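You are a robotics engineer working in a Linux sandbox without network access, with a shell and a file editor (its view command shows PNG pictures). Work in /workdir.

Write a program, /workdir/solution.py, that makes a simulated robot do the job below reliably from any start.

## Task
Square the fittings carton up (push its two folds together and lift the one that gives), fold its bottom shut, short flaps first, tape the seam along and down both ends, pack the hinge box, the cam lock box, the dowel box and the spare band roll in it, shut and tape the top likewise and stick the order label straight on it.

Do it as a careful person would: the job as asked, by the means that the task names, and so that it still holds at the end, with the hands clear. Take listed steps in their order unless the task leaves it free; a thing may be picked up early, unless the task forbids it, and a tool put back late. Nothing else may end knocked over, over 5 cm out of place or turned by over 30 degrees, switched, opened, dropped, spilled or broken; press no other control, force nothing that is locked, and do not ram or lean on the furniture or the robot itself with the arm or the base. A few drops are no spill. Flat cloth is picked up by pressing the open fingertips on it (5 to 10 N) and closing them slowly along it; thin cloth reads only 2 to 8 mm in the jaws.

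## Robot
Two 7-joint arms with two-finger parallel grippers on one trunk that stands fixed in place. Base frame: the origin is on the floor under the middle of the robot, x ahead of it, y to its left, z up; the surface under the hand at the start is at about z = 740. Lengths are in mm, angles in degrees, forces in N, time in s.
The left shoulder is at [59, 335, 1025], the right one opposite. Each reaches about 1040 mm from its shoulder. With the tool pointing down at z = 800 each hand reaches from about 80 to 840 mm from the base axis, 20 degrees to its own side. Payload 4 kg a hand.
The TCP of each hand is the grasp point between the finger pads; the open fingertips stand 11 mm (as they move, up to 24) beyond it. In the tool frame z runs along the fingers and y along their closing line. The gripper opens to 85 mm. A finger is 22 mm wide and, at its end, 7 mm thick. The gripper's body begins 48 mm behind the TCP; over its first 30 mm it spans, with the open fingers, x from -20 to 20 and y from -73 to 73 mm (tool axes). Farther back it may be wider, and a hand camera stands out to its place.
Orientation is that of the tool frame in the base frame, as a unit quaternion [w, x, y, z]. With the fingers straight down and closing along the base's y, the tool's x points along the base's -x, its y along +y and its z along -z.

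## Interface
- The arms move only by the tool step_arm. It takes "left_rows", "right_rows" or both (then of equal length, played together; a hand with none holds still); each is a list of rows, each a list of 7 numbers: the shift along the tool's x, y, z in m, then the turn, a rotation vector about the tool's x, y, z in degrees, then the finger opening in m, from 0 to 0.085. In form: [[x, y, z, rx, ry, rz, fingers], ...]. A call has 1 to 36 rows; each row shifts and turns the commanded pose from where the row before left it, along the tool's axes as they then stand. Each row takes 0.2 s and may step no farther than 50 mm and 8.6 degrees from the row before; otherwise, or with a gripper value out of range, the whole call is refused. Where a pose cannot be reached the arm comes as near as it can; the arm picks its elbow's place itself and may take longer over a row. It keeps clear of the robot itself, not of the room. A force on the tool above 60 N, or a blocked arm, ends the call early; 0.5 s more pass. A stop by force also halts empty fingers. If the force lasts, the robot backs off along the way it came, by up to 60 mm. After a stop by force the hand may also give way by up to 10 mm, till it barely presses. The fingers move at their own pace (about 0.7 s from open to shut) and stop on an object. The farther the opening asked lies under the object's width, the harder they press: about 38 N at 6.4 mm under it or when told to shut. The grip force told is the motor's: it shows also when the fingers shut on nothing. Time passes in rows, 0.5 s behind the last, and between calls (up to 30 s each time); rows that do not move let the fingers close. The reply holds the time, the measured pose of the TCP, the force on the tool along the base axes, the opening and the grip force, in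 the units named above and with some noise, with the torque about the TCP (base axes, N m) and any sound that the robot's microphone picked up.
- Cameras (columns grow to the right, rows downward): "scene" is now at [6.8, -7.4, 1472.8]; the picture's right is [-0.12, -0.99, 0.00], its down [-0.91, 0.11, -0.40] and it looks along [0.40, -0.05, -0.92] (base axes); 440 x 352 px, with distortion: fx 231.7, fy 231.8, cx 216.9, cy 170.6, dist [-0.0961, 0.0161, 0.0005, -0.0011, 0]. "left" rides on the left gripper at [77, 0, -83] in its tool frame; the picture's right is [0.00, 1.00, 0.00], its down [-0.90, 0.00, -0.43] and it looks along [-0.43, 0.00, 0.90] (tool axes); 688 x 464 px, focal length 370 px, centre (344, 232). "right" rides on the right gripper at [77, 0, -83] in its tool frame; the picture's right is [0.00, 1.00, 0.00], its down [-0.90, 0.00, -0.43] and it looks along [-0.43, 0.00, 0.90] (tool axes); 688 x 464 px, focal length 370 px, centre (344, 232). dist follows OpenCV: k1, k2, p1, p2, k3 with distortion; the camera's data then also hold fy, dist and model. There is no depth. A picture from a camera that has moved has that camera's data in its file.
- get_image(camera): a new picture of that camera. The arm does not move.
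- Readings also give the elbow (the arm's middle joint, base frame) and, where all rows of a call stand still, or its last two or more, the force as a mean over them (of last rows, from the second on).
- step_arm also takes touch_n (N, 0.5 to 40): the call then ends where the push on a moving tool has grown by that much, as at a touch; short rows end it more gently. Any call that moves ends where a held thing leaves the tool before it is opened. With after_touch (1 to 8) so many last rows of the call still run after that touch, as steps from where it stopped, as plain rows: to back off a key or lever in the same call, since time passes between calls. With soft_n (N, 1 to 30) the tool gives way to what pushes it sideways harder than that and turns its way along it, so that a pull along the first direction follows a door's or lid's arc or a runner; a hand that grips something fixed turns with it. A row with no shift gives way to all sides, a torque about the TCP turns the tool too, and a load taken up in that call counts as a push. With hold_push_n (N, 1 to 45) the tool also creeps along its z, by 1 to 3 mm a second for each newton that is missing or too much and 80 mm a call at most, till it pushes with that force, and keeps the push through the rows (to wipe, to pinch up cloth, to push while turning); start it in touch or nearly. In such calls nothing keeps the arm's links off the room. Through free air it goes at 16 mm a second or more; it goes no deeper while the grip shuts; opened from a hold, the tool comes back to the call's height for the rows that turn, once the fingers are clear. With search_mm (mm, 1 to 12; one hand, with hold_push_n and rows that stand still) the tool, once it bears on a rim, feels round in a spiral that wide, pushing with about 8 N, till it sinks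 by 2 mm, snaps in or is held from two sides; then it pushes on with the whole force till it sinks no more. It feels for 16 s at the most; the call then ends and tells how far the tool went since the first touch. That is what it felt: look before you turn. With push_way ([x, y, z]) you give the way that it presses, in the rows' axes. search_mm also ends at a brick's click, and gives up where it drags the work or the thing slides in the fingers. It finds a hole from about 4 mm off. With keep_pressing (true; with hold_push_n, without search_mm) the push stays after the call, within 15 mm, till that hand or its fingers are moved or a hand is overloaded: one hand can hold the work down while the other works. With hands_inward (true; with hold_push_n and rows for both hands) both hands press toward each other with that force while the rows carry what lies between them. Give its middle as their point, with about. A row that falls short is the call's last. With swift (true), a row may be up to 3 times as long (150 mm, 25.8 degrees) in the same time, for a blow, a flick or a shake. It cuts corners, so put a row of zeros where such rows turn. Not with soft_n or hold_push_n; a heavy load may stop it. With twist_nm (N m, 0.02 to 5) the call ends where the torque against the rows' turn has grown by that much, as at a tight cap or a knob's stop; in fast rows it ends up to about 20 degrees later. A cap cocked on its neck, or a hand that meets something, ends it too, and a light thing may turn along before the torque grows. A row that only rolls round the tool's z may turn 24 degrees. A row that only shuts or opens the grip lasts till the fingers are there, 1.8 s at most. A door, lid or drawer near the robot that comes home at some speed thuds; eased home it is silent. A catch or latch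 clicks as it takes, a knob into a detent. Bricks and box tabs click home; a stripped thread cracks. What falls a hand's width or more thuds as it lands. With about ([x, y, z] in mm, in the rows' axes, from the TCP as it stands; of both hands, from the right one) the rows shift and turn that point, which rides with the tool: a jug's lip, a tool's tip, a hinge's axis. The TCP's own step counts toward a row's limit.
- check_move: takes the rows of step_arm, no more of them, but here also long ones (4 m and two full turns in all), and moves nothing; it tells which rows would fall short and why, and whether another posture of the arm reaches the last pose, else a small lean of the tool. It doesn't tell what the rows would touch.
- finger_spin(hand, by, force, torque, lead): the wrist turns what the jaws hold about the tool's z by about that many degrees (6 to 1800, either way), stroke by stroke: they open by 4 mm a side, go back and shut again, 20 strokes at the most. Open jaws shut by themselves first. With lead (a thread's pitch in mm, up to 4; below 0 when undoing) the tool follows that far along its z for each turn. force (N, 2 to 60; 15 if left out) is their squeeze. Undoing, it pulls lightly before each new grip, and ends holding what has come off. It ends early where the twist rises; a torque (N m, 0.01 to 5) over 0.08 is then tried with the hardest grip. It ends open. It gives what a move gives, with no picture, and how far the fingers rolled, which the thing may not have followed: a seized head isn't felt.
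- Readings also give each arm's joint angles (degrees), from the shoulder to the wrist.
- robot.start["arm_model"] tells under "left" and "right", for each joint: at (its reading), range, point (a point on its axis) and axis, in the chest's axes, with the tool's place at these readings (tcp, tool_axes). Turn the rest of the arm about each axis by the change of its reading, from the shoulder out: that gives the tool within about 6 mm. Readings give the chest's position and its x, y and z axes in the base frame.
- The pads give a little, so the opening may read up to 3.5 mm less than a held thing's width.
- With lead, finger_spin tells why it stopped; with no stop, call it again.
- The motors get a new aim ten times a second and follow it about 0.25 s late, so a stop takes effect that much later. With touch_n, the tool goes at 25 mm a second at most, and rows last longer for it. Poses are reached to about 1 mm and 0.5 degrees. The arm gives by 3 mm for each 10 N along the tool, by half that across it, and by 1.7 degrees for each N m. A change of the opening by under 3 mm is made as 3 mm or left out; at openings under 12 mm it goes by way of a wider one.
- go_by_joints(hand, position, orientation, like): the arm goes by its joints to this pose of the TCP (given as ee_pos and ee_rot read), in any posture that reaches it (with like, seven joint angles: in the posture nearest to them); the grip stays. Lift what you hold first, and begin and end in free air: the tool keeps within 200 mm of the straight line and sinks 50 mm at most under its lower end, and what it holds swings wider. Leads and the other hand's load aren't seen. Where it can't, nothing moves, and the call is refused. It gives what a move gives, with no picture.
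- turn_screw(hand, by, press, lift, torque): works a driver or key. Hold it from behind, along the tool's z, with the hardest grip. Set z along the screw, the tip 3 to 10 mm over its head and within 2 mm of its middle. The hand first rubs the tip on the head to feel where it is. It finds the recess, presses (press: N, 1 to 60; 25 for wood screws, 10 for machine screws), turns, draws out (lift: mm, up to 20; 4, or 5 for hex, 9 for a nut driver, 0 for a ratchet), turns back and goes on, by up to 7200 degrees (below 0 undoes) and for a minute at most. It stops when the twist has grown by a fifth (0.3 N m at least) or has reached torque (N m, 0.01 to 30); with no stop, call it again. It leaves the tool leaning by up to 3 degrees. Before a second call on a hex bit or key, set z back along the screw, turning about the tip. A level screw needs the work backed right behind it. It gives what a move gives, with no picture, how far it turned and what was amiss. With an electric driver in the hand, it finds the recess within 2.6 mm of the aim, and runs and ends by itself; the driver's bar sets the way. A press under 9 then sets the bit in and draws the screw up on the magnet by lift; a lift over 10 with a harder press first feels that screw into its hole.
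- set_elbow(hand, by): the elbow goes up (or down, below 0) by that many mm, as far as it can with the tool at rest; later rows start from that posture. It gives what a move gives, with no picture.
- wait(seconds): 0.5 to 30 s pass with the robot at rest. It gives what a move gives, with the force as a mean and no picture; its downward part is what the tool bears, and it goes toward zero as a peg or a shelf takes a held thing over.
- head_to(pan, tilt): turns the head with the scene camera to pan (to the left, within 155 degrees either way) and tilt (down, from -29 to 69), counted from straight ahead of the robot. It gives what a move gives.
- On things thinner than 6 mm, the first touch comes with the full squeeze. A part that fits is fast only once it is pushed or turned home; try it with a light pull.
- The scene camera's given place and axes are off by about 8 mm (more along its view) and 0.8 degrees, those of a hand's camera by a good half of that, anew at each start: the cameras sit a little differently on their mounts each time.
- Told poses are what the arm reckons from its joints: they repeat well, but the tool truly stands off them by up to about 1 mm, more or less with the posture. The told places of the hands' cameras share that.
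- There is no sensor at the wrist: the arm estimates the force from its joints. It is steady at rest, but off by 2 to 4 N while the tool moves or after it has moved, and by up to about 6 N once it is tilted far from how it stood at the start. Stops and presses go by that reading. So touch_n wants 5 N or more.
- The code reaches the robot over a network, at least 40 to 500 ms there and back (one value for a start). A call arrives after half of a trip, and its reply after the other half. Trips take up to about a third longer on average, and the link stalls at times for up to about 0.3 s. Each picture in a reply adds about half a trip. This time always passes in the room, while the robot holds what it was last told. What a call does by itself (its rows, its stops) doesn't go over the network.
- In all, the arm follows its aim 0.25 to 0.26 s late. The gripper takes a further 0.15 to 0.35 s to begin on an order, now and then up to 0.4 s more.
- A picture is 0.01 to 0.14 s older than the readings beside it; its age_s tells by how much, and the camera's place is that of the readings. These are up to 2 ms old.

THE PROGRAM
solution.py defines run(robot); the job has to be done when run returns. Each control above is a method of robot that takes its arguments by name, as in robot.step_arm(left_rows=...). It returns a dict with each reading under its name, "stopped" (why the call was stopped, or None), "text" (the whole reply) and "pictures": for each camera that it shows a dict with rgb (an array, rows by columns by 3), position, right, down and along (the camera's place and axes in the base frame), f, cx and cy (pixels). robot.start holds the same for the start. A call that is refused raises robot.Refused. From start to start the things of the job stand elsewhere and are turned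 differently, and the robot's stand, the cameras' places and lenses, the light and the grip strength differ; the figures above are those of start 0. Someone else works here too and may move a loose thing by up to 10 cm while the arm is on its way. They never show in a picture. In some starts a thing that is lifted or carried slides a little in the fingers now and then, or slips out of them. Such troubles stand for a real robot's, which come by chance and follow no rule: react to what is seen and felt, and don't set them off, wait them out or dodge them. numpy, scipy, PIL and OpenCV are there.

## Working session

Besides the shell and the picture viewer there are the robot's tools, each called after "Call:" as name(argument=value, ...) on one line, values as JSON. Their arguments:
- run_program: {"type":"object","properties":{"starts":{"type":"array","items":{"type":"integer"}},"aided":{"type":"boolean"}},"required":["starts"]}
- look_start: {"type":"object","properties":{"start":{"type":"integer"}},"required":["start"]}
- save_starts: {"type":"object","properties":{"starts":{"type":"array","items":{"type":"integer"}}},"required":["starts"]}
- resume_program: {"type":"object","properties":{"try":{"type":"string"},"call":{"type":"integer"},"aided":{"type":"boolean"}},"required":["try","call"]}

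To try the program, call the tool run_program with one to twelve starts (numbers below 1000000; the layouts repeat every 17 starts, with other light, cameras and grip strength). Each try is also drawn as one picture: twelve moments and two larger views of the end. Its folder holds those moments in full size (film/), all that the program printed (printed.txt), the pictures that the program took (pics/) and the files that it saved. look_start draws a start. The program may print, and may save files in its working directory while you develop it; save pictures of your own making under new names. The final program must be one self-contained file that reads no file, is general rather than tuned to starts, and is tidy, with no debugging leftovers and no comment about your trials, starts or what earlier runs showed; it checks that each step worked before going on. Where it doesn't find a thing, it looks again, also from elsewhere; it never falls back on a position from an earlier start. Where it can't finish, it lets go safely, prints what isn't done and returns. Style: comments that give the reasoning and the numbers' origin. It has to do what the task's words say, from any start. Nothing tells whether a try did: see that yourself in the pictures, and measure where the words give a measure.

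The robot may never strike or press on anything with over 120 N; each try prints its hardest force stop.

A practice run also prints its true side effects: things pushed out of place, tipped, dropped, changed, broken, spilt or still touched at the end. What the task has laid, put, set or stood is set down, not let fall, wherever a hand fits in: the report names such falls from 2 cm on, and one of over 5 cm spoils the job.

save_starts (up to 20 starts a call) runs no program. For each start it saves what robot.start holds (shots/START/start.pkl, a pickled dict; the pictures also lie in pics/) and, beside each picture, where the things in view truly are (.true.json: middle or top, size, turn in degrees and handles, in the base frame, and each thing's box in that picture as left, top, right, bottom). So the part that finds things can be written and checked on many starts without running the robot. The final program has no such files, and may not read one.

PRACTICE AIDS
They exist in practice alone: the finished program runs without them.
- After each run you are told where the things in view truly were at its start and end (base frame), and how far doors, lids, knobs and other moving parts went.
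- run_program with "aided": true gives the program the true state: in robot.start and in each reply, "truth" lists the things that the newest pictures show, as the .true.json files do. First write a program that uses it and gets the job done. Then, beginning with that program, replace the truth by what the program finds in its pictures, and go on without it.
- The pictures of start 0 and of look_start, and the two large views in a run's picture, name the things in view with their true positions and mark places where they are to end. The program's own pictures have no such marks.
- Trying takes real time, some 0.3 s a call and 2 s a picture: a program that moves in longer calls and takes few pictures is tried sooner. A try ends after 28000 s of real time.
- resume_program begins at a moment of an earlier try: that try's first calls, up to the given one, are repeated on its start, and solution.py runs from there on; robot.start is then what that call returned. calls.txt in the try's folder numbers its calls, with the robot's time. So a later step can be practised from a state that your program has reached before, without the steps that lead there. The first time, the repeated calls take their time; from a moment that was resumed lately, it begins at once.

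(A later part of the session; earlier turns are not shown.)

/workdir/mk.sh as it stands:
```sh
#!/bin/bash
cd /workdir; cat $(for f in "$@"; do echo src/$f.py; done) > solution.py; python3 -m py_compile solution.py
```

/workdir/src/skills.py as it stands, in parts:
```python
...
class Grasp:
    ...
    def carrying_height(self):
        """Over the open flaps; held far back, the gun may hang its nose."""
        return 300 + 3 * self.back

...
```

```bash
cd /workdir && cat fake.py
```

```text
import os,sys,json,pickle,time; os.environ['OMP_NUM_THREADS']='1'; os.environ['OPENBLAS_NUM_THREADS']='1'
SRC=[(f,open('/workdir/src/%s.py'%f).read()) for f in ('core','eyes','skills','job')]
for f,t in SRC: exec(compile(t,f,'exec'))
TAB=json.load(open('/workdir/tables.json'))
_expect=expect
def expect(good,what):
    if not good and any(k in what for k in ('room','sight')): print('   EXPECT',what)
def world(s):
    th={}
    for c in ['scene','right','left']:
        for t in json.load(open(f'/workdir/shots/{s}/pics/000_{c}.true.json'))['things']: th[t['name']]=t
    if s in (4,9): th['red tape gun']={'centre':{4:[711,-133,769],9:[663,-151,769]}[s],'yaw':{4:-5,9:-9}[s]}
    P=lambda n:Place(*th[n]['centre'],th[n]['yaw'])
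    c=P('fittings carton'); g=P('red tape gun'); l=P('order label')
    return {CARTON:Place(*c.at(75),c.yaw),GUN:Place(*g.at(-39,-18.4),g.yaw),LABEL:l.but(yaw=l.yaw+90),**{n:P(n) for n in GOODS}}
def spheres(p,R,g,P,held):
    t=tip_length(g); s=[(x,y*(g/2+3.5),t-4,4) for x in(-7,7) for y in(-1,1)]
    s+=[(x,y*(32+g*.55),-22,7) for x in(-8,8) for y in(-1,1)]+[(x,y*(48+g*.18),-70,10) for x in(-10,10) for y in(-1,1)]
    s+=[(0,0,-115,38),(0,0,-150,42),(0,0,-200,44),(0,0,-255,44),(0,0,-308,48),(80,0,-98,17),(-41,0,-100,14),(68,25,-150,20),(68,-25,-150,20)]
    if held==GUN: s+=[(80+30*cos(a),-27+30*sin(a),6,24) for a in range(0,360,60)]+[(183,32,8,13),(165,5,8,10),(-100,0,8,12),(-50,0,8,12)]
    s=np.array(s); c=p+s[:,:3]@R.T
    fa=np.array([P[5]+(P[3]-P[5])*f for f in(.25,.5,.75,1)])
    return np.vstack([c,fa]),np.r_[s[:,3],[48]*4]
class Fake:
    class Refused(Exception): pass
    def __init__(s,n):
        s.start=pickle.load(open(f'/workdir/shots/{n}/start.pkl','rb'))
        s.A={h:Arm(s.start['arm_model'][h],vec(*s.start['chest position'])) for h in HANDS}
        s.q={h:vec(*s.start[h+'_joint angles']) for h in HANDS}; s.g={h:85 for h in HANDS}
        s.c={h:s.A[h].forward(s.q[h])[:2] for h in HANDS}; s.bad={}; s.first={}; s.t=0; s.nj=0; s.n=0
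        s.start.update(s.rep())
    def where(s):
        fr=sys._getframe(2); chain=[]
        while fr and fr.f_code.co_name!='run': chain.append((fr.f_code.co_name,fr.f_lineno)); fr=fr.f_back
        return chain
    def note(s,k,v,chain):
        c=[x for x in chain if x[0] not in('call','move','shift','grip','fly','feel','step_arm','approach','views_from')][0]
        k=s.first.setdefault((s.job.stage(),c[0],k[:7]),'%d.%s:%d %s'%(s.job.stage(),c[0][:9],c[1],k))
        if abs(v)>abs(s.bad.get(k,0)): s.bad[k]=int(v)
    def rep(s):
        o={'stopped':None,'text':'heard: rip rip rip rip snap'}; s.n+=1
        for h in HANDS:
            p,R=s.c[h]; x,y,z,w=Rotation.from_matrix(R).as_quat()
            o.update({h+'_ee_pos':p,h+'_ee_rot':[w,x,y,z],h+'_joint angles':s.q[h],h+'_opening':s.g[h],h+'_grip_force':20*(h in s.job.body.carrying) if hasattr(s,'job') else 0})
        return o
    def wait(s,seconds): s.t+=seconds; return s.rep()
    def head_to(s,**k): return s.rep()
    def go_by_joints(s,hand,position,orientation,like): s.q[hand]=vec(*like); s.t+=2; s.nj+=1; return s.rep()
    def step_arm(s,touch_n=None,**kw):
        chain=s.where(); names=[c[0] for c in chain]; e=s.job.eyes; held=s.job.body.carrying
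        flying='fly' in names or 'feel' in names and 'put_good' not in names and 'drag' not in names and 'fold_long_flaps' not in names
        n=len(next(iter(kw.values()))); s.t+=.2*n+.8
        ob={k:e.points(k) for k in e.place if k not in held.values() and (k!=CARTON or flying)}
        ob['leaf']=np.vstack([np.linspace(a,b,25) for a,b in zip(*[np.linspace(vec(x,y,TABLE),vec(x+95,y,TABLE+265),15) for x,y in e.leaflet])])
        if set(names)&{'take_gun','lay_gun','pick_gun_up','drag_gun'}: ob.pop(GUN,None)
        for k in range(n):
            for h in HANDS:
                if h+'_rows' not in kw: continue
                r=np.array(kw[h+'_rows'][k]); p,R=s.c[h]
                assert norm(r[:3])<=.05 and norm(r[3:6])<=8.6
                s.c[h]=(p+R@r[:3]*1000,R@matrix(np.radians(r[3:6]))); s.g[h]=r[6]*1000
            if k%2 and k<n-1: continue
            S={}
            for h in HANDS:
                if h+'_rows' in kw:
                    s.q[h],er=s.A[h].follow(s.q[h],s.c[h])
                    if er>8: s.note(h[0]+' miss q'+''.join(str(i+1) for i in np.where(abs(s.q[h]-s.A[h].middle)>s.A[h].limit-s.A[h].middle-1)[0]),er,chain)
                p,R,P,_=s.A[h].forward(s.q[h]); S[h]=c,r=spheres(p,R,s.g[h],P,held.get(h))
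                if h+'_rows' not in kw: continue
                if (c[:,2]-r).min()<TABLE-3 and held.get(h)!=GUN: s.note(h[0]+' table',(c[:,2]-r).min()-TABLE,chain)
                if (c[:,1]-r).min()<e.right-145+10: s.note(h[0]+' wall',(c[:,1]-r).min()-e.right+145,chain)
                for n_,pts in ob.items():
                    if n_ in GOODS and ('take_good' in names) and norm(e.place[n_].middle[:2]-p[:2])<20 or n_==LABEL and 'take_label' in names and h==LEFT: continue
                    D=(cdist(c,pts)-r[:,None]).min(1); d=D.min()
                    if d<(6 if n_==CARTON else 2): s.note(h[0]+' '+n_[:5]+'#%d'%D.argmin(),d-.99 if d<0 else d+1,chain)
            d=(cdist(S[LEFT][0],S[RIGHT][0])-S[LEFT][1][:,None]-S[RIGHT][1]).min()
            if d<8: s.note('hands',d-.99 if d<0 else d+1,chain)
        if os.environ.get('V') and str(s.job.stage()) in os.environ['V'].split(','):
            for h in os.environ.get('H','left').split():
                if h+'_rows' in kw: sys.stdout.write('%s %s %s room %d sw %d\n'%([x for x in chain if x[0] not in('call','move','step_arm')][:3],np.int32(s.c[h][0]),np.int32(s.q[h]),s.A[h].room(s.c[h]),s.A[h].swivel(s.q[h]))); sys.stdout.flush()
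        return s.rep()
def one(n):
    W=world(n)
    if os.environ.get('MOVE'): W[GUN]=Place(480,-246,740,-63) if n==0 else Place(*W[GUN].middle+(0,90,0),W[GUN].yaw-40)
    f=Fake(n); t0=time.process_time(); out=[]
    def table(e,v): e.front,e.right,e.left,e.leaflet=TAB[n]; e.body.arm[RIGHT].wall=e.right-145
    def see(e,name,views):
        if name not in e.place: e.note(name,W[name])
        return True
    Eyes.view=lambda e,c:None; Eyes.find_table=table; Eyes.see=see; Eyes.calibrate=lambda e,v:True; Eyes.slide=lambda *a:np.zeros(3)
    g=globals(); g['bare_seam']=lambda b,e:(b.fly(left=b.arm[LEFT].within_reach(eye_pose(e.place[CARTON].facing(0).at(-210,20,270),e.place[CARTON].facing(0).at(-90,0,40),e.place[CARTON].facing(0).w))),(0,0))[1]; g['find_label']=lambda b,e:(b.fly(right=b.arm[RIGHT].within_reach(eye_pose(e.place[CARTON].at(z=380),e.place[CARTON].middle,X))),label_place(e.place[CARTON]))[1]; g['print']=lambda *a:out.append(' '.join(a)) if 'packed' not in a[0] else 0
    Body.lag=lambda b,h:np.zeros(3)
    for k in ('drag','set_aside'):
        def w(b,e,x,k=k,fn=g.setdefault('_'+k,g[k])):
            if k=='drag': out.append('D(%d,%d,%d)'%(*(x.middle-e.place[CARTON].middle)[:2],x.yaw-e.place[CARTON].yaw)); fn(b,e,x)
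            else: nm=b.carrying[LEFT]; fn(b,e,x); out.append('%s(%d,%d,%d)'%(nm[:3],*e.place[nm].middle[:2],e.place[nm].yaw))
        g[k]=w
    f.job=j=Job(f)
    if os.environ.get('GUN'):
        rng=np.random.default_rng(n+int(os.environ['GUN']))
        def again(tape=j.tape):
            tape(); e=j.eyes; park(j.body,e,LEFT); park(j.body,e,RIGHT); home=e.place[GUN]
            for pitch,roll in ((0,0),(0,180),(-20,270),(7,90)):
                while 1:
                    e.note(GUN,Place(*home.middle+(*rng.normal(0,70,2)+(40,60),0),rng.uniform(-180,180)),FallenGun.on_table(pitch,roll)); P=e.points(GUN)[1:]
                    if cdist(P,e.others(GUN)).min()>6 and e.room(P[:200]).min()>0: break
                out.append('\n  [%d,%d y%d r%d]'%(*e.place[GUN].middle[:2],e.place[GUN].yaw,roll)); last[:]=[e.place[GUN],e.model[GUN]]; j.fetch_gun()
            j.labelled=True
        j.steps[4]=('tape',again); last=[]
        def ffg(b,e): e.note(GUN,*last); vantage=next(vantages(b,e))
        def lg(b,e,h,gr,fn=g.setdefault('_lg',g['lift_gun'])): out.append('%s%d/%d'%(h[0],gr.quarter,gr.pitch)); fn(b,e,h,gr)
        def dg(b,e,fn=g.setdefault('_dg',g['drag_gun'])):
            out.append('DRAG'); fn(b,e); last[0]=Place(*j.gun_home.middle,last[0].yaw)
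        def fs(b,e,h,fn=g.setdefault('_fs',g['free_gun_spot'])):
            p=fn(b,e,h); out.append('G(%d,%d,%d)'%(*p.middle[:2],p.yaw)); last[:]=[p,FallenGun.on_table(0,0)]; return p
        g.update(find_fallen_gun=ffg,lift_gun=lg,drag_gun=dg,free_gun_spot=fs); Body.opening=lambda b,h:25 if sys._getframe(1).f_code.co_name=='pick_gun_up' else b.now[h+'_opening']
    j.run()
    return '%d a(%d,%d) s(%d,%d|%d) %s t%d j%d n%d cpu%d :: '%(n,*j.across.middle[:2],*j.spot.middle[:2],j.spot.yaw,' '.join(out),f.t,f.nj,f.n,time.process_time()-t0)+'; '.join('%s %d'%kv for kv in f.bad.items())
# the fake has no contact, so pressing on is left out
SRC_SK=dict(SRC)['skills'].replace('miss = np.clip(wanted','miss = 0 * np.clip(wanted'); exec(compile(SRC_SK,'skills','exec'))
if __name__=='__main__':
    from multiprocessing import Pool
    for r in Pool(2).imap(one,[int(a) for a in sys.argv[1:]] or range(17)): print(r[:int(os.environ.get('W',700))],flush=True)
```

```bash
cd /workdir && sed -i "s/sys._getframe(1).f_code.co_name=='pick_gun_up'/sys._getframe(1).f_code.co_name in ('pick_gun_up','<genexpr>')/" fake.py && (GUN=1 W=600 timeout 550 python3 fake.py 4 7 9 11 2>&1 | tail -20); ./mk.sh core eyes skills job dbg; cp -r src src_056
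```

```text
4 a(630,140) s(630,140|-15) dow(567,632,0) r0/0 
  [654,-180 y5 r0] r0/20 
  [671,-142 y-162 r180] r2/0 G(607,-76,-30) r0/0 
  [824,-68 y-95 r270] r1/20 G(642,-76,-30) r0/0 
  [666,-122 y20 r90] r3/0 G(572,-181,30) r0/0 t758 j21 n257 cpu12 :: 5.lay_gun:449 r miss q6 22; 5.hand_gun_:658 hands -15
7 a(637,120) s(601,120|-25) dow(514,552,0) r0/0 
  [551,-140 y-141 r0] r0/0 
  [716,-149 y-87 r180] r2/0 G(554,-156,0) r0/0 
  [661,-206 y32 r270] r1/0 G(589,-121,-30) r0/0 
  [560,-224 y148 r90] r3/0 G(589,-191,30) r0/0 t767 j13 n254 cpu12 :: 5.lift_gun:438 r miss q67 22; 5.lay_gun:449 r miss q6 8; 5.hand_gun_:658 hands -15
9 a(634,140) s(622,160|-15) r0/0 
  [584,-153 y118 r0] r0/0 
  [680,-120 y-131 r180] r2/0 G(598,-103,0) r0/0 
  [720,-43 y-26 r270] r1/0 G(598,-138,0) r0/0 
  [637,-106 y117 r90] r3/0 G(598,-243,30) r0/0 t725 j21 n243 cpu12 :: 5.hand_gun_:658 hands -15
11 a(637,120) s(601,120|-25) dow(514,408,0) r0/0 
  [602,-226 y142 r0] r0/0 
  [716,-135 y14 r180] r2/0 G(554,-156,0) r0/0 
  [622,-168 y136 r270] r1/0 G(554,-156,0) r0/0 
  [604,-175 y53 r90] r3/0 G(589,-226,30) r0/0 t749 j17 n250 cpu12 :: 5.lift_gun:437 r order#29 -7; 5.hand_gun_:658 hands -16
```

```bash
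cd /workdir && sed -i 's/return 300 + 3 \* self.back/return 300 + 2 * self.back/' src/skills.py && ./mk.sh core eyes skills job dbg; cp src/*.py src_056/
```

```text
(no output)
```

Call:
run_program(starts=[4,7,8,9,10,11,12,13,14,0,15,2], aided=true)

```text
start 4: the program ran to its end; ended at 1310 s after 529 calls; force stops 8, the hardest at 100 N; side effects: pk gun is still touched; picture: runs/056_start4/film.png
truly, at the start (base frame, mm): fittings carton middle [629.0, 211.0, 742.0], turned -83.0 degrees; hinge box middle [844.0, 366.0, 757.0], turned -37.0 degrees; fittings carton inside top [587.0, 206.0, 818.0], turned -83.0 degrees; cam lock box middle [747.0, 531.0, 755.0], turned 127.0 degrees; dowel box middle [624.0, 387.0, 756.0], turned -2.0 degrees; spare band roll middle [651.0, 558.0, 751.0], turned 14.0 degrees; order label middle [643.0, -290.0, 815.0], turned -121.0 degrees; fittings carton back bottom flap middle [561.0, 52.0, 751.0], turned to 0.0 degrees (shut 90.0, open 0.0); fittings carton right bottom flap middle [569.0, 18.0, 744.0], turned to -0.0 degrees (shut 90.0, open 0.0); fittings carton front bottom flap middle [544.0, 201.0, 742.0], turned to 0.0 degrees (shut 90.0, open 0.0); fittings carton left bottom flap middle [543.0, 236.0, 748.0], turned to 0.0 degrees (shut 90.0, open 0.0); fittings carton back wall middle [647.0, 62.0, 751.0], turned to 178.0 degrees (shut 90.0, open 0.0); fittings carton left wall middle [625.0, 246.0, 748.0], turned to 2.0 degrees (shut 90.0, open 0.0); fittings carton left top flap middle [707.0, 256.0, 748.0], turned to 0.0 degrees (shut 90.0, open 0.0); fittings carton front top flap middle [715.0, 221.0, 742.0], turned to 0.0 degrees (shut 90.0, open 0.0)
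truly, at the end (base frame, mm): fittings carton middle [568.0, 291.0, 790.0], turned -11.0 degrees; hinge box middle [514.0, 271.0, 765.0], turned 170.0 degrees; cam lock box middle [613.0, 254.0, 762.0], turned -11.0 degrees; spare band roll middle [597.0, 183.0, 758.0], turned -174.0 degrees; order label middle [642.0, -433.0, 815.0], turned -92.0 degrees; red tape gun middle [687.0, -221.0, 823.0], turned -96.0 degrees; fittings carton front top flap middle [562.0, 263.0, 863.0], turned to 49.6 degrees (shut 90.0, open 0.0); fittings carton left top flap middle [479.0, 230.0, 836.0], turned to 87.3 degrees (shut 90.0, open 0.0); order label dispenser middle [693.0, -435.0, 777.0], turned -92.0 degrees; fittings carton back top flap middle [540.0, 166.0, 867.0], turned to 42.3 degrees (shut 90.0, open 0.0); fittings carton back wall middle [535.0, 141.0, 790.0], turned to 89.0 degrees (shut 90.0, open 0.0); fittings carton left wall middle [442.0, 238.0, 790.0], turned to 91.0 degrees (shut 90.0, open 0.0); fittings carton right top flap middle [624.0, 202.0, 836.0], turned to 87.8 degrees (shut 90.0, open 0.0); fittings carton right wall middle [661.0, 194.0, 790.0], turned to 91.0 degrees (shut 90.0, open 0.0); fittings carton front bottom flap middle [560.0, 254.0, 742.0], turned to 89.9 degrees (shut 90.0, open 0.0); fittings carton right bottom flap middle [624.0, 202.0, 746.0], turned to 89.7 degrees (shut 90.0, open 0.0)
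truly, parts that move: fittings carton back bottom flap turns from 90 (shut) to 0 (open) degrees: 0 at the start, 0 to 90.3 on the way, 90 at the end; fittings carton right bottom flap turns from 90 (shut) to 0 (open) degrees: -0 at the start, -0 to 122.4 on the way, 89.7 at the end; fittings carton front bottom flap turns from 90 (shut) to 0 (open) degrees: 0 at the start, 0 to 90.5 on the way, 89.9 at the end; fittings carton left bottom flap turns from 90 (shut) to 0 (open) degrees: 0 at the start, 0 to 131 on the way, 89.7 at the end; fittings carton back wall turns from 90 (shut) to 0 (open) degrees: 178 at the start, 45 to 178 on the way, 89 at the end; fittings carton left wall turns from 90 (shut) to 0 (open) degrees: 2 at the start, 2 to 135 on the way, 91 at the end; fittings carton left top flap turns from 90 (shut) to 0 (open) degrees: 0 at the start, 0 to 128.1 on the way, 87.3 at the end; fittings carton front top flap turns from 90 (shut) to 0 (open) degrees: 0 at the start, -0.9 to 90.3 on the way, 49.6 at the end
Trying to pack it and fold the short top flaps: the spare band roll is not in the fingers.
Trying to tape the top: stopped in row 2 (right hand): the force on the tool passed its limit at 81 N (the readings are from after the stop); the commanded pose is now the measured one.
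Trying to stick the label on: stopped in row 5 (right hand): the force on the tool passed its limit at 60 N (the readings are from after the stop); the commanded pose is now the measured one.
Trying to stick the label on: stopped in row 5 (right hand): the force on the tool passed its limit at 93 N (the readings are from after the stop); the commanded pose is now the measured one.
Trying to stick the label on: stopped in row 5 (right hand): the force on the tool passed its limit at 100 N (the readings are from after the stop); the commanded pose is now the measured one.
Trying to stick the label on: stopped in row 5 (right hand): the force on the tool passed its limit at 92 N (the readings are from after the stop); the commanded pose is now the measured one.
Trying to stick the label on: stopped in row 5 (right hand): the force on the tool passed its limit at 73 N (the readings are from after the stop); the commanded pose is now the measured one.
Trying to stick the label on: stopped in row 5 (right hand): the force on the tool passed its limit at 88 N (the readings are from after the stop); the commanded pose is now the measured one.
Clearing the hands: stopped in row 2 (right hand): the force on the tool passed its limit at 72 N (the readings are from after the stop); the commanded pose is now the measured one.
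Not done: stick the label on.

start 7: the program ran to its end; ended at 1014 s after 450 calls; force stops 0; side effects: none; picture: runs/056_start7/film.png
truly, at the start (base frame, mm): fittings carton middle [572.0, 152.0, 742.0], turned -93.0 degrees; hinge box middle [675.0, 403.0, 757.0], turned -143.0 degrees; fittings carton inside top [530.0, 154.0, 818.0], turned -93.0 degrees; cam lock box middle [534.0, 429.0, 755.0], turned 67.0 degrees; dowel box middle [538.0, 318.0, 756.0], turned 161.0 degrees; spare band roll middle [861.0, 281.0, 751.0], turned 56.0 degrees; order label middle [546.0, -393.0, 815.0], turned -82.0 degrees; fittings carton back bottom flap middle [478.0, 7.0, 751.0], turned to 0.0 degrees (shut 90.0, open 0.0); fittings carton left bottom flap middle [492.0, 192.0, 748.0], turned to 0.0 degrees (shut 90.0, open 0.0); fittings carton left wall middle [574.0, 187.0, 748.0], turned to 2.0 degrees (shut 90.0, open 0.0); fittings carton back wall middle [564.0, 2.0, 751.0], turned to 178.0 degrees (shut 90.0, open 0.0); fittings carton left top flap middle [656.0, 183.0, 748.0], turned to 0.0 degrees (shut 90.0, open 0.0); fittings carton front bottom flap middle [486.0, 157.0, 742.0], turned to 0.0 degrees (shut 90.0, open 0.0); fittings carton front top flap middle [658.0, 147.0, 742.0], turned to 0.0 degrees (shut 90.0, open 0.0); fittings carton back top flap middle [650.0, -2.0, 751.0], turned to 0.0 degrees (shut 90.0, open 0.0); red tape gun middle [618.0, -245.0, 769.0], turned 0.0 degrees
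truly, at the end (base frame, mm): fittings carton middle [713.0, 141.0, 790.0], turned -91.0 degrees; hinge box middle [685.0, 190.0, 765.0], turned 89.0 degrees; cam lock box middle [683.0, 89.0, 762.0], turned -90.0 degrees; spare band roll middle [861.0, 281.0, 751.0], turned 56.0 degrees; order label middle [546.0, -393.0, 815.0], turned -82.0 degrees; fittings carton left top flap middle [638.0, 253.0, 872.0], turned to 0.0 degrees (shut 90.0, open 0.0); fittings carton back top flap middle [560.0, 141.0, 876.0], turned to 0.7 degrees (shut 90.0, open 0.0); order label dispenser middle [596.0, -386.0, 777.0], turned -82.0 degrees; fittings carton left wall middle [638.0, 253.0, 790.0], turned to 89.1 degrees (shut 90.0, open 0.0); red tape gun middle [618.0, -244.0, 769.0], turned 0.0 degrees; fittings carton front top flap middle [713.0, 141.0, 876.0], turned to 0.1 degrees (shut 90.0, open 0.0); fittings carton back wall middle [559.0, 141.0, 790.0], turned to 90.9 degrees (shut 90.0, open 0.0); fittings carton right top flap middle [635.0, 29.0, 872.0], turned to -0.0 degrees (shut 90.0, open 0.0)
truly, parts that move: fittings carton back bottom flap turns from 90 (shut) to 0 (open) degrees: 0 at the start, 0 to 90.3 on the way, 90.2 at the end; fittings carton left bottom flap turns from 90 (shut) to 0 (open) degrees: 0 at the start, 0 to 126.5 on the way, 89.8 at the end; fittings carton left wall turns from 90 (shut) to 0 (open) degrees: 2 at the start, 2 to 135 on the way, 89.1 at the end; fittings carton back wall turns from 90 (shut) to 0 (open) degrees: 178 at the start, 45 to 178 on the way, 90.9 at the end; fittings carton left top flap turns from 90 (shut) to 0 (open) degrees: 0 at the start, 0 to 0 on the way, 0 at the end; fittings carton front bottom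 flap turns from 90 (shut) to 0 (open) degrees: 0 at the start, 0 to 90.6 on the way, 90.2 at the end; fittings carton front top flap turns from 90 (shut) to 0 (open) degrees: 0 at the start, -0.9 to 4.6 on the way, 0.1 at the end; fittings carton back top flap turns from 90 (shut) to 0 (open) degrees: 0 at the start, -0.5 to 0.7 on the way, 0.7 at the end
Trying to turn it over: the left hand did not get where it was sent.
Trying to pack it and fold the short top flaps: the spare band roll is not in the fingers.
Trying to pack it and fold the short top flaps: the spare band roll is not in the fingers.
Trying to pack it and fold the short top flaps: the spare band roll is not in the fingers.
Trying to pack it and fold the short top flaps: the spare band roll is not in the fingers.
Trying to pack it and fold the short top flaps: the spare band roll is not in the fingers.
Trying to pack it and fold the short top flaps: the spare band roll is not in the fingers.
Not done: pack it and fold the short top flaps; fold the long top flaps; tape the top; stick the label on.

start 8: the program ran to its end; ended at 1124 s after 473 calls; force stops 0; side effects: none; picture: runs/056_start8/film.png
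truly, at the start (base frame, mm): fittings carton middle [502.0, 29.0, 742.0], turned -82.0 degrees; hinge box middle [740.0, 222.0, 757.0], turned 64.0 degrees; fittings carton inside top [460.0, 23.0, 818.0], turned -82.0 degrees; cam lock box middle [708.0, 51.0, 755.0], turned 13.0 degrees; dowel box middle [589.0, 316.0, 756.0], turned -89.0 degrees; spare band roll middle [452.0, 199.0, 751.0], turned 42.0 degrees; order label middle [568.0, -467.0, 815.0], turned -111.0 degrees; fittings carton back wall middle [522.0, -120.0, 751.0], turned to 178.0 degrees (shut 90.0, open 0.0); fittings carton back bottom flap middle [437.0, -132.0, 751.0], turned to 0.0 degrees (shut 90.0, open 0.0); red tape gun middle [590.0, -280.0, 769.0], turned 2.0 degrees; fittings carton back top flap middle [608.0, -108.0, 751.0], turned to 0.0 degrees (shut 90.0, open 0.0); fittings carton left wall middle [497.0, 63.0, 748.0], turned to 2.0 degrees (shut 90.0, open 0.0); fittings carton left top flap middle [579.0, 74.0, 748.0], turned to 0.0 degrees (shut 90.0, open 0.0); fittings carton left bottom flap middle [416.0, 52.0, 748.0], turned to 0.0 degrees (shut 90.0, open 0.0); fittings carton front top flap middle [588.0, 40.0, 742.0], turned to 0.0 degrees (shut 90.0, open 0.0); fittings carton front bottom flap middle [417.0, 17.0, 742.0], turned to 0.0 degrees (shut 90.0, open 0.0)
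truly, at the end (base frame, mm): fittings carton middle [710.0, 119.0, 790.0], turned -91.0 degrees; hinge box middle [682.0, 165.0, 765.0], turned -91.0 degrees; cam lock box middle [681.0, 68.0, 762.0], turned 90.0 degrees; spare band roll middle [653.0, 388.0, 751.0], turned 42.0 degrees; order label middle [568.0, -467.0, 815.0], turned -111.0 degrees; fittings carton left top flap middle [636.0, 232.0, 872.0], turned to 0.0 degrees (shut 90.0, open 0.0); fittings carton back top flap middle [557.0, 121.0, 876.0], turned to 0.8 degrees (shut 90.0, open 0.0); fittings carton left wall middle [636.0, 232.0, 790.0], turned to 89.3 degrees (shut 90.0, open 0.0); order label dispenser middle [615.0, -486.0, 777.0], turned -111.0 degrees; red tape gun middle [595.0, -247.0, 769.0], turned -53.0 degrees; fittings carton front top flap middle [710.0, 119.0, 876.0], turned to 0.0 degrees (shut 90.0, open 0.0); fittings carton back wall middle [557.0, 121.0, 790.0], turned to 90.7 degrees (shut 90.0, open 0.0); fittings carton left bottom flap middle [636.0, 194.0, 746.0], turned to 89.8 degrees (shut 90.0, open 0.0); fittings carton right top flap middle [631.0, 9.0, 872.0], turned to 0.0 degrees (shut 90.0, open 0.0)
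truly, parts that move: fittings carton back wall turns from 90 (shut) to 0 (open) degrees: 178 at the start, 45 to 178 on the way, 90.7 at the end; fittings carton back bottom flap turns from 90 (shut) to 0 (open) degrees: 0 at the start, 0 to 90.3 on the way, 90.2 at the end; fittings carton back top flap turns from 90 (shut) to 0 (open) degrees: 0 at the start, -0.4 to 1.3 on the way, 0.8 at the end; fittings carton left wall turns from 90 (shut) to 0 (open) degrees: 2 at the start, 2 to 135 on the way, 89.3 at the end; fittings carton left top flap turns from 90 (shut) to 0 (open) degrees: 0 at the start, 0 to 0 on the way, 0 at the end; fittings carton left bottom flap turns from 90 (shut) to 0 (open) degrees: 0 at the start, 0 to 126.9 on the way, 89.8 at the end; fittings carton front top flap turns from 90 (shut) to 0 (open) degrees: 0 at the start, -0.9 to 4 on the way, 0 at the end; fittings carton front bottom flap turns from 90 (shut) to 0 (open) degrees: 0 at the start, 0 to 90.6 on the way, 90.2 at the end
Trying to pack it and fold the short top flaps: the spare band roll is not in the fingers.
Trying to pack it and fold the short top flaps: the spare band roll is not in the fingers.
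Trying to pack it and fold the short top flaps: the spare band roll is not in the fingers.
Trying to pack it and fold the short top flaps: the spare band roll is not in the fingers.
Trying to pack it and fold the short top flaps: the spare band roll is not in the fingers.
Trying to pack it and fold the short top flaps: the spare band roll is not in the fingers.
Not done: pack it and fold the short top flaps; fold the long top flaps; tape the top; stick the label on.

start 9: the program ran to its end; ended at 1177 s after 501 calls; force stops 0; side effects: none; picture: runs/056_start9/film.png
truly, at the start (base frame, mm): fittings carton middle [685.0, 230.0, 742.0], turned -94.0 degrees; hinge box middle [732.0, 509.0, 757.0], turned 8.0 degrees; fittings carton inside top [643.0, 233.0, 818.0], turned -94.0 degrees; cam lock box middle [624.0, 459.0, 755.0], turned -88.0 degrees; dowel box middle [540.0, 439.0, 756.0], turned -41.0 degrees; spare band roll middle [541.0, 608.0, 751.0], turned -155.0 degrees; order label middle [733.0, -338.0, 815.0], turned -76.0 degrees; fittings carton left bottom flap middle [605.0, 271.0, 748.0], turned to 0.0 degrees (shut 90.0, open 0.0); fittings carton right bottom flap middle [591.0, 51.0, 744.0], turned to -0.0 degrees (shut 90.0, open 0.0); fittings carton front bottom flap middle [599.0, 236.0, 742.0], turned to 0.0 degrees (shut 90.0, open 0.0); fittings carton back bottom flap middle [589.0, 86.0, 751.0], turned to 0.0 degrees (shut 90.0, open 0.0); fittings carton left wall middle [687.0, 265.0, 748.0], turned to 2.0 degrees (shut 90.0, open 0.0)
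truly, at the end (base frame, mm): fittings carton middle [643.0, 233.0, 790.0], turned -14.0 degrees; order label middle [638.0, 200.0, 840.0], turned -106.0 degrees; fittings carton left top flap middle [553.0, 176.0, 834.0], turned to 90.0 degrees (shut 90.0, open 0.0); fittings carton front top flap middle [633.0, 196.0, 838.0], turned to 90.3 degrees (shut 90.0, open 0.0); fittings carton left wall middle [516.0, 186.0, 790.0], turned to 89.7 degrees (shut 90.0, open 0.0); red tape gun middle [665.0, -153.0, 769.0], turned -9.0 degrees; fittings carton back top flap middle [615.0, 121.0, 838.0], turned to 90.2 degrees (shut 90.0, open 0.0); order label dispenser middle [782.0, -326.0, 777.0], turned -76.0 degrees; fittings carton right top flap middle [696.0, 140.0, 834.0], turned to 90.0 degrees (shut 90.0, open 0.0)
truly, parts that move: fittings carton left bottom flap turns from 90 (shut) to 0 (open) degrees: 0 at the start, 0 to 129.7 on the way, 89.7 at the end; fittings carton right bottom flap turns from 90 (shut) to 0 (open) degrees: -0 at the start, -0 to 126.1 on the way, 89.7 at the end; fittings carton front bottom flap turns from 90 (shut) to 0 (open) degrees: 0 at the start, 0 to 90.6 on the way, 90 at the end; fittings carton back bottom flap turns from 90 (shut) to 0 (open) degrees: 0 at the start, 0 to 90.3 on the way, 90 at the end; fittings carton left wall turns from 90 (shut) to 0 (open) degrees: 2 at the start, 2 to 135 on the way, 89.7 at the end; fittings carton left top flap turns from 90 (shut) to 0 (open) degrees: 0 at the start, 0 to 127.4 on the way, 90 at the end; fittings carton back wall turns from 90 (shut) to 0 (open) degrees: 178 at the start, 45 to 178 on the way, 90.3 at the end; fittings carton back top flap turns from 90 (shut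) to 0 (open) degrees: 0 at the start, -0.8 to 90.6 on the way, 90.2 at the end
Trying to stick the label on: the left hand did not get where it was sent.
The carton is packed, taped and labelled.

start 10: the program ran to its end; ended at 1270 s after 514 calls; force stops 0; side effects: none; picture: runs/056_start10/film.png
truly, at the start (base frame, mm): fittings carton middle [565.0, 115.0, 742.0], turned -90.0 degrees; hinge box middle [520.0, 476.0, 757.0], turned -166.0 degrees; fittings carton inside top [523.0, 115.0, 818.0], turned -90.0 degrees; cam lock box middle [757.0, 216.0, 755.0], turned 80.0 degrees; dowel box middle [703.0, 437.0, 756.0], turned 179.0 degrees; spare band roll middle [425.0, 279.0, 751.0], turned -145.0 degrees; order label middle [602.0, -400.0, 815.0], turned -90.0 degrees; fittings carton back bottom flap middle [479.0, -35.0, 751.0], turned to 0.0 degrees (shut 90.0, open 0.0); fittings carton back wall middle [565.0, -35.0, 751.0], turned to 178.0 degrees (shut 90.0, open 0.0); fittings carton left bottom flap middle [483.0, 150.0, 748.0], turned to 0.0 degrees (shut 90.0, open 0.0); red tape gun middle [588.0, -245.0, 769.0], turned 0.0 degrees; fittings carton back top flap middle [651.0, -35.0, 751.0], turned to 0.0 degrees (shut 90.0, open 0.0); fittings carton left wall middle [565.0, 150.0, 748.0], turned to 2.0 degrees (shut 90.0, open 0.0); fittings carton front bottom flap middle [479.0, 115.0, 742.0], turned to 0.0 degrees (shut 90.0, open 0.0); fittings carton left top flap middle [647.0, 150.0, 748.0], turned to 0.0 degrees (shut 90.0, open 0.0); fittings carton front top flap middle [651.0, 115.0, 742.0], turned to 0.0 degrees (shut 90.0, open 0.0)
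truly, at the end (base frame, mm): fittings carton middle [596.0, 255.0, 790.0], turned -10.0 degrees; order label middle [591.0, 219.0, 840.0], turned -99.0 degrees; fittings carton front top flap middle [589.0, 217.0, 838.0], turned to 90.3 degrees (shut 90.0, open 0.0); fittings carton left top flap middle [511.0, 191.0, 834.0], turned to 90.0 degrees (shut 90.0, open 0.0); fittings carton left wall middle [473.0, 197.0, 790.0], turned to 89.5 degrees (shut 90.0, open 0.0); fittings carton back top flap middle [578.0, 141.0, 838.0], turned to 90.2 degrees (shut 90.0, open 0.0); order label dispenser middle [652.0, -400.0, 777.0], turned -90.0 degrees; red tape gun middle [590.0, -244.0, 769.0], turned 0.0 degrees; fittings carton back wall middle [571.0, 103.0, 790.0], turned to 90.5 degrees (shut 90.0, open 0.0)
truly, parts that move: fittings carton back bottom flap turns from 90 (shut) to 0 (open) degrees: 0 at the start, 0 to 90.3 on the way, 90 at the end; fittings carton back wall turns from 90 (shut) to 0 (open) degrees: 178 at the start, 45 to 178 on the way, 90.5 at the end; fittings carton left bottom flap turns from 90 (shut) to 0 (open) degrees: 0 at the start, 0 to 125.5 on the way, 89.7 at the end; fittings carton back top flap turns from 90 (shut) to 0 (open) degrees: 0 at the start, 0 to 90.6 on the way, 90.2 at the end; fittings carton left wall turns from 90 (shut) to 0 (open) degrees: 2 at the start, 2 to 135 on the way, 89.5 at the end; fittings carton front bottom flap turns from 90 (shut) to 0 (open) degrees: 0 at the start, 0 to 90.6 on the way, 90 at the end; fittings carton left top flap turns from 90 (shut) to 0 (open) degrees: 0 at the start, 0 to 127.4 on the way, 90 at the end; fittings carton front top flap turns from 90 (shut) to 0 (open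) degrees: 0 at the start, -1.1 to 90.3 on the way, 90.3 at the end
The carton is packed, taped and labelled.

start 11: the program ran to its end; ended at 1188 s after 489 calls; force stops 0; side effects: none; picture: runs/056_start11/film.png
truly, at the start (base frame, mm): fittings carton middle [631.0, 148.0, 742.0], turned -89.0 degrees; hinge box middle [779.0, 408.0, 757.0], turned 142.0 degrees; fittings carton inside top [589.0, 148.0, 818.0], turned -89.0 degrees; cam lock box middle [645.0, 463.0, 755.0], turned -108.0 degrees; dowel box middle [577.0, 328.0, 756.0], turned 143.0 degrees; spare band roll middle [497.0, 513.0, 751.0], turned 25.0 degrees; order label middle [698.0, -332.0, 815.0], turned -94.0 degrees; fittings carton back bottom flap middle [547.0, -3.0, 751.0], turned to 0.0 degrees (shut 90.0, open 0.0); fittings carton back wall middle [633.0, -2.0, 751.0], turned to 178.0 degrees (shut 90.0, open 0.0); red tape gun middle [647.0, -178.0, 769.0], turned -4.0 degrees; fittings carton left bottom flap middle [548.0, 182.0, 748.0], turned to 0.0 degrees (shut 90.0, open 0.0); fittings carton front bottom flap middle [544.0, 147.0, 742.0], turned to 0.0 degrees (shut 90.0, open 0.0); fittings carton left wall middle [630.0, 183.0, 748.0], turned to 2.0 degrees (shut 90.0, open 0.0); fittings carton back top flap middle [720.0, 0.0, 751.0], turned to 0.0 degrees (shut 90.0, open 0.0); fittings carton left top flap middle [712.0, 185.0, 748.0], turned to 0.0 degrees (shut 90.0, open 0.0)
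truly, at the end (base frame, mm): fittings carton middle [635.0, 211.0, 790.0], turned -20.0 degrees; order label middle [624.0, 180.0, 840.0], turned -109.0 degrees; fittings carton left top flap middle [539.0, 164.0, 834.0], turned to 90.0 degrees (shut 90.0, open 0.0); fittings carton front top flap middle [623.0, 175.0, 838.0], turned to 90.3 degrees (shut 90.0, open 0.0); fittings carton left wall middle [504.0, 177.0, 790.0], turned to 90.4 degrees (shut 90.0, open 0.0); fittings carton back top flap middle [595.0, 103.0, 838.0], turned to 90.2 degrees (shut 90.0, open 0.0); red tape gun middle [649.0, -178.0, 769.0], turned -4.0 degrees; order label dispenser middle [748.0, -335.0, 777.0], turned -94.0 degrees; fittings carton back wall middle [582.0, 67.0, 790.0], turned to 89.6 degrees (shut 90.0, open 0.0)
truly, parts that move: fittings carton back bottom flap turns from 90 (shut) to 0 (open) degrees: 0 at the start, 0 to 90.3 on the way, 90 at the end; fittings carton back wall turns from 90 (shut) to 0 (open) degrees: 178 at the start, 45 to 178 on the way, 89.6 at the end; fittings carton left bottom flap turns from 90 (shut) to 0 (open) degrees: 0 at the start, 0 to 124.2 on the way, 89.7 at the end; fittings carton front bottom flap turns from 90 (shut) to 0 (open) degrees: 0 at the start, 0 to 90.6 on the way, 90 at the end; fittings carton left wall turns from 90 (shut) to 0 (open) degrees: 2 at the start, 2 to 135 on the way, 90.4 at the end; fittings carton back top flap turns from 90 (shut) to 0 (open) degrees: 0 at the start, -0.6 to 90.6 on the way, 90.2 at the end; fittings carton left top flap turns from 90 (shut) to 0 (open) degrees: 0 at the start, 0 to 125.3 on the way, 90 at the end; fittings carton front top flap turns from 90 (shut) to 0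 (open) degrees: 0 at the start, -1.1 to 90.3 on the way, 90.3 at the end
The carton is packed, taped and labelled.

start 12: the program ran to its end; ended at 1271 s after 538 calls; force stops 0; side effects: none; picture: runs/056_start12/film.png
truly, at the start (base frame, mm): fittings carton middle [515.0, 65.0, 742.0], turned -90.0 degrees; hinge box middle [687.0, 256.0, 757.0], turned 19.0 degrees; fittings carton inside top [473.0, 65.0, 818.0], turned -90.0 degrees; cam lock box middle [399.0, 284.0, 755.0], turned -126.0 degrees; dowel box middle [501.0, 453.0, 756.0], turned -93.0 degrees; spare band roll middle [591.0, 345.0, 751.0], turned -175.0 degrees; order label middle [552.0, -450.0, 815.0], turned -90.0 degrees; fittings carton back bottom flap middle [429.0, -85.0, 751.0], turned to 0.0 degrees (shut 90.0, open 0.0); fittings carton front bottom flap middle [429.0, 65.0, 742.0], turned to 0.0 degrees (shut 90.0, open 0.0); fittings carton back wall middle [515.0, -85.0, 751.0], turned to 178.0 degrees (shut 90.0, open 0.0); fittings carton left bottom flap middle [433.0, 100.0, 748.0], turned to 0.0 degrees (shut 90.0, open 0.0); fittings carton left wall middle [515.0, 100.0, 748.0], turned to 2.0 degrees (shut 90.0, open 0.0); fittings carton back top flap middle [601.0, -85.0, 751.0], turned to 0.0 degrees (shut 90.0, open 0.0); fittings carton left top flap middle [597.0, 100.0, 748.0], turned to 0.0 degrees (shut 90.0, open 0.0); fittings carton front top flap middle [601.0, 65.0, 742.0], turned to 0.0 degrees (shut 90.0, open 0.0); red tape gun middle [538.0, -295.0, 769.0], turned 0.0 degrees
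truly, at the end (base frame, mm): fittings carton middle [550.0, 234.0, 790.0], turned -15.0 degrees; order label middle [544.0, 202.0, 840.0], turned -107.0 degrees; fittings carton front top flap middle [540.0, 197.0, 838.0], turned to 90.3 degrees (shut 90.0, open 0.0); fittings carton left top flap middle [459.0, 178.0, 834.0], turned to 90.0 degrees (shut 90.0, open 0.0); fittings carton back top flap middle [521.0, 122.0, 838.0], turned to 90.2 degrees (shut 90.0, open 0.0); order label dispenser middle [602.0, -450.0, 777.0], turned -90.0 degrees; red tape gun middle [539.0, -294.0, 769.0], turned 0.0 degrees; fittings carton left wall middle [423.0, 188.0, 790.0], turned to 89.7 degrees (shut 90.0, open 0.0); fittings carton back wall middle [511.0, 85.0, 790.0], turned to 90.3 degrees (shut 90.0, open 0.0)
truly, parts that move: fittings carton back bottom flap turns from 90 (shut) to 0 (open) degrees: 0 at the start, 0 to 90.3 on the way, 90 at the end; fittings carton front bottom flap turns from 90 (shut) to 0 (open) degrees: 0 at the start, 0 to 90.6 on the way, 90 at the end; fittings carton back wall turns from 90 (shut) to 0 (open) degrees: 178 at the start, 45 to 178 on the way, 90.3 at the end; fittings carton left bottom flap turns from 90 (shut) to 0 (open) degrees: 0 at the start, 0 to 133.9 on the way, 89.7 at the end; fittings carton left wall turns from 90 (shut) to 0 (open) degrees: 2 at the start, 2 to 135 on the way, 89.7 at the end; fittings carton back top flap turns from 90 (shut) to 0 (open) degrees: 0 at the start, -0.8 to 90.6 on the way, 90.2 at the end; fittings carton left top flap turns from 90 (shut) to 0 (open) degrees: 0 at the start, 0 to 127.3 on the way, 90 at the end; fittings carton front top flap turns from 90 (shut) to 0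 (open) degrees: 0 at the start, -1.2 to 90.3 on the way, 90.3 at the end
The carton is packed, taped and labelled.

start 13: the program ran to its end; ended at 1263 s after 557 calls; force stops 0; side effects: none; picture: runs/056_start13/film.png
truly, at the start (base frame, mm): fittings carton middle [662.0, 140.0, 742.0], turned -75.0 degrees; hinge box middle [663.0, 331.0, 757.0], turned 22.0 degrees; fittings carton inside top [621.0, 129.0, 818.0], turned -75.0 degrees; cam lock box middle [483.0, 296.0, 755.0], turned 66.0 degrees; dowel box middle [502.0, 419.0, 756.0], turned -105.0 degrees; spare band roll middle [772.0, 479.0, 751.0], turned -138.0 degrees; order label middle [675.0, -428.0, 815.0], turned -95.0 degrees; fittings carton back bottom flap middle [617.0, -27.0, 751.0], turned to 0.0 degrees (shut 90.0, open 0.0); fittings carton right bottom flap middle [629.0, -60.0, 744.0], turned to -0.0 degrees (shut 90.0, open 0.0); fittings carton left bottom flap middle [573.0, 153.0, 748.0], turned to 0.0 degrees (shut 90.0, open 0.0); fittings carton left wall middle [653.0, 174.0, 748.0], turned to 2.0 degrees (shut 90.0, open 0.0); fittings carton front bottom flap middle [578.0, 118.0, 742.0], turned to 0.0 degrees (shut 90.0, open 0.0); red tape gun middle [608.0, -249.0, 769.0], turned -7.0 degrees; fittings carton back wall middle [700.0, -5.0, 751.0], turned to 178.0 degrees (shut 90.0, open 0.0); fittings carton left top flap middle [732.0, 195.0, 748.0], turned to 0.0 degrees (shut 90.0, open 0.0); fittings carton front top flap middle [745.0, 162.0, 742.0], turned to 0.0 degrees (shut 90.0, open 0.0)
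truly, at the end (base frame, mm): fittings carton middle [630.0, 190.0, 790.0], turned -25.0 degrees; order label middle [617.0, 160.0, 840.0], turned -115.0 degrees; fittings carton left top flap middle [531.0, 151.0, 834.0], turned to 90.0 degrees (shut 90.0, open 0.0); fittings carton front top flap middle [614.0, 155.0, 838.0], turned to 90.3 degrees (shut 90.0, open 0.0); fittings carton left wall middle [497.0, 167.0, 790.0], turned to 89.9 degrees (shut 90.0, open 0.0); red tape gun middle [606.0, -250.0, 769.0], turned -7.0 degrees; fittings carton back top flap middle [582.0, 85.0, 838.0], turned to 90.2 degrees (shut 90.0, open 0.0); order label dispenser middle [725.0, -433.0, 777.0], turned -95.0 degrees; fittings carton back wall middle [566.0, 51.0, 790.0], turned to 90.1 degrees (shut 90.0, open 0.0)
truly, parts that move: fittings carton back bottom flap turns from 90 (shut) to 0 (open) degrees: 0 at the start, 0 to 90.3 on the way, 90 at the end; fittings carton right bottom flap turns from 90 (shut) to 0 (open) degrees: -0 at the start, -0 to 122.6 on the way, 89.7 at the end; fittings carton left bottom flap turns from 90 (shut) to 0 (open) degrees: 0 at the start, 0 to 132.9 on the way, 89.7 at the end; fittings carton left wall turns from 90 (shut) to 0 (open) degrees: 2 at the start, 2 to 135 on the way, 89.9 at the end; fittings carton front bottom flap turns from 90 (shut) to 0 (open) degrees: 0 at the start, 0 to 90.6 on the way, 90 at the end; fittings carton back wall turns from 90 (shut) to 0 (open) degrees: 178 at the start, 45 to 178 on the way, 90.1 at the end; fittings carton left top flap turns from 90 (shut) to 0 (open) degrees: 0 at the start, 0 to 127 on the way, 90 at the end; fittings carton front top flap turns from 90 (shut) to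 0 (open) degrees: 0 at the start, -0.8 to 90.3 on the way, 90.3 at the end
The carton is packed, taped and labelled.

start 14: the program ran to its end; ended at 1268 s after 533 calls; force stops 0; side effects: none; picture: runs/056_start14/film.png
truly, at the start (base frame, mm): fittings carton middle [570.0, 76.0, 742.0], turned -84.0 degrees; hinge box middle [712.0, 394.0, 757.0], turned -81.0 degrees; fittings carton inside top [528.0, 71.0, 818.0], turned -84.0 degrees; cam lock box middle [598.0, 311.0, 755.0], turned 38.0 degrees; dowel box middle [488.0, 248.0, 756.0], turned -120.0 degrees; spare band roll middle [506.0, 470.0, 751.0], turned -22.0 degrees; order label middle [654.0, -426.0, 815.0], turned -108.0 degrees; fittings carton back bottom flap middle [499.0, -82.0, 751.0], turned to 0.0 degrees (shut 90.0, open 0.0); fittings carton back wall middle [585.0, -73.0, 751.0], turned to 178.0 degrees (shut 90.0, open 0.0); fittings carton front bottom flap middle [484.0, 67.0, 742.0], turned to 0.0 degrees (shut 90.0, open 0.0); red tape gun middle [573.0, -271.0, 769.0], turned -5.0 degrees; fittings carton left wall middle [566.0, 111.0, 748.0], turned to 2.0 degrees (shut 90.0, open 0.0); fittings carton left top flap middle [648.0, 119.0, 748.0], turned to 0.0 degrees (shut 90.0, open 0.0); fittings carton left bottom flap middle [484.0, 102.0, 748.0], turned to 0.0 degrees (shut 90.0, open 0.0); fittings carton back top flap middle [671.0, -65.0, 751.0], turned to 0.0 degrees (shut 90.0, open 0.0); fittings carton front top flap middle [656.0, 84.0, 742.0], turned to 0.0 degrees (shut 90.0, open 0.0)
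truly, at the end (base frame, mm): fittings carton middle [646.0, 169.0, 790.0], turned -25.0 degrees; order label middle [633.0, 138.0, 840.0], turned -116.0 degrees; fittings carton left top flap middle [547.0, 130.0, 834.0], turned to 90.0 degrees (shut 90.0, open 0.0); red tape gun middle [575.0, -270.0, 769.0], turned -5.0 degrees; fittings carton front top flap middle [630.0, 134.0, 838.0], turned to 90.3 degrees (shut 90.0, open 0.0); fittings carton left wall middle [512.0, 146.0, 790.0], turned to 89.9 degrees (shut 90.0, open 0.0); order label dispenser middle [702.0, -442.0, 777.0], turned -108.0 degrees; fittings carton back top flap middle [597.0, 64.0, 838.0], turned to 90.2 degrees (shut 90.0, open 0.0); fittings carton back wall middle [581.0, 29.0, 790.0], turned to 90.1 degrees (shut 90.0, open 0.0)
truly, parts that move: fittings carton back bottom flap turns from 90 (shut) to 0 (open) degrees: 0 at the start, 0 to 90.3 on the way, 90 at the end; fittings carton back wall turns from 90 (shut) to 0 (open) degrees: 178 at the start, 45 to 178 on the way, 90.1 at the end; fittings carton front bottom flap turns from 90 (shut) to 0 (open) degrees: 0 at the start, 0 to 90.6 on the way, 90 at the end; fittings carton left wall turns from 90 (shut) to 0 (open) degrees: 2 at the start, 2 to 135 on the way, 89.9 at the end; fittings carton left top flap turns from 90 (shut) to 0 (open) degrees: 0 at the start, 0 to 126.8 on the way, 90 at the end; fittings carton left bottom flap turns from 90 (shut) to 0 (open) degrees: 0 at the start, 0 to 131.8 on the way, 89.7 at the end; fittings carton back top flap turns from 90 (shut) to 0 (open) degrees: 0 at the start, -0.9 to 90.6 on the way, 90.2 at the end; fittings carton front top flap turns from 90 (shut) to 0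 (open) degrees: 0 at the start, -1.3 to 90.3 on the way, 90.3 at the end
The carton is packed, taped and labelled.

start 0: the program ran to its end; ended at 1279 s after 512 calls; force stops 0; side effects: none; picture: runs/056_start0/film.png
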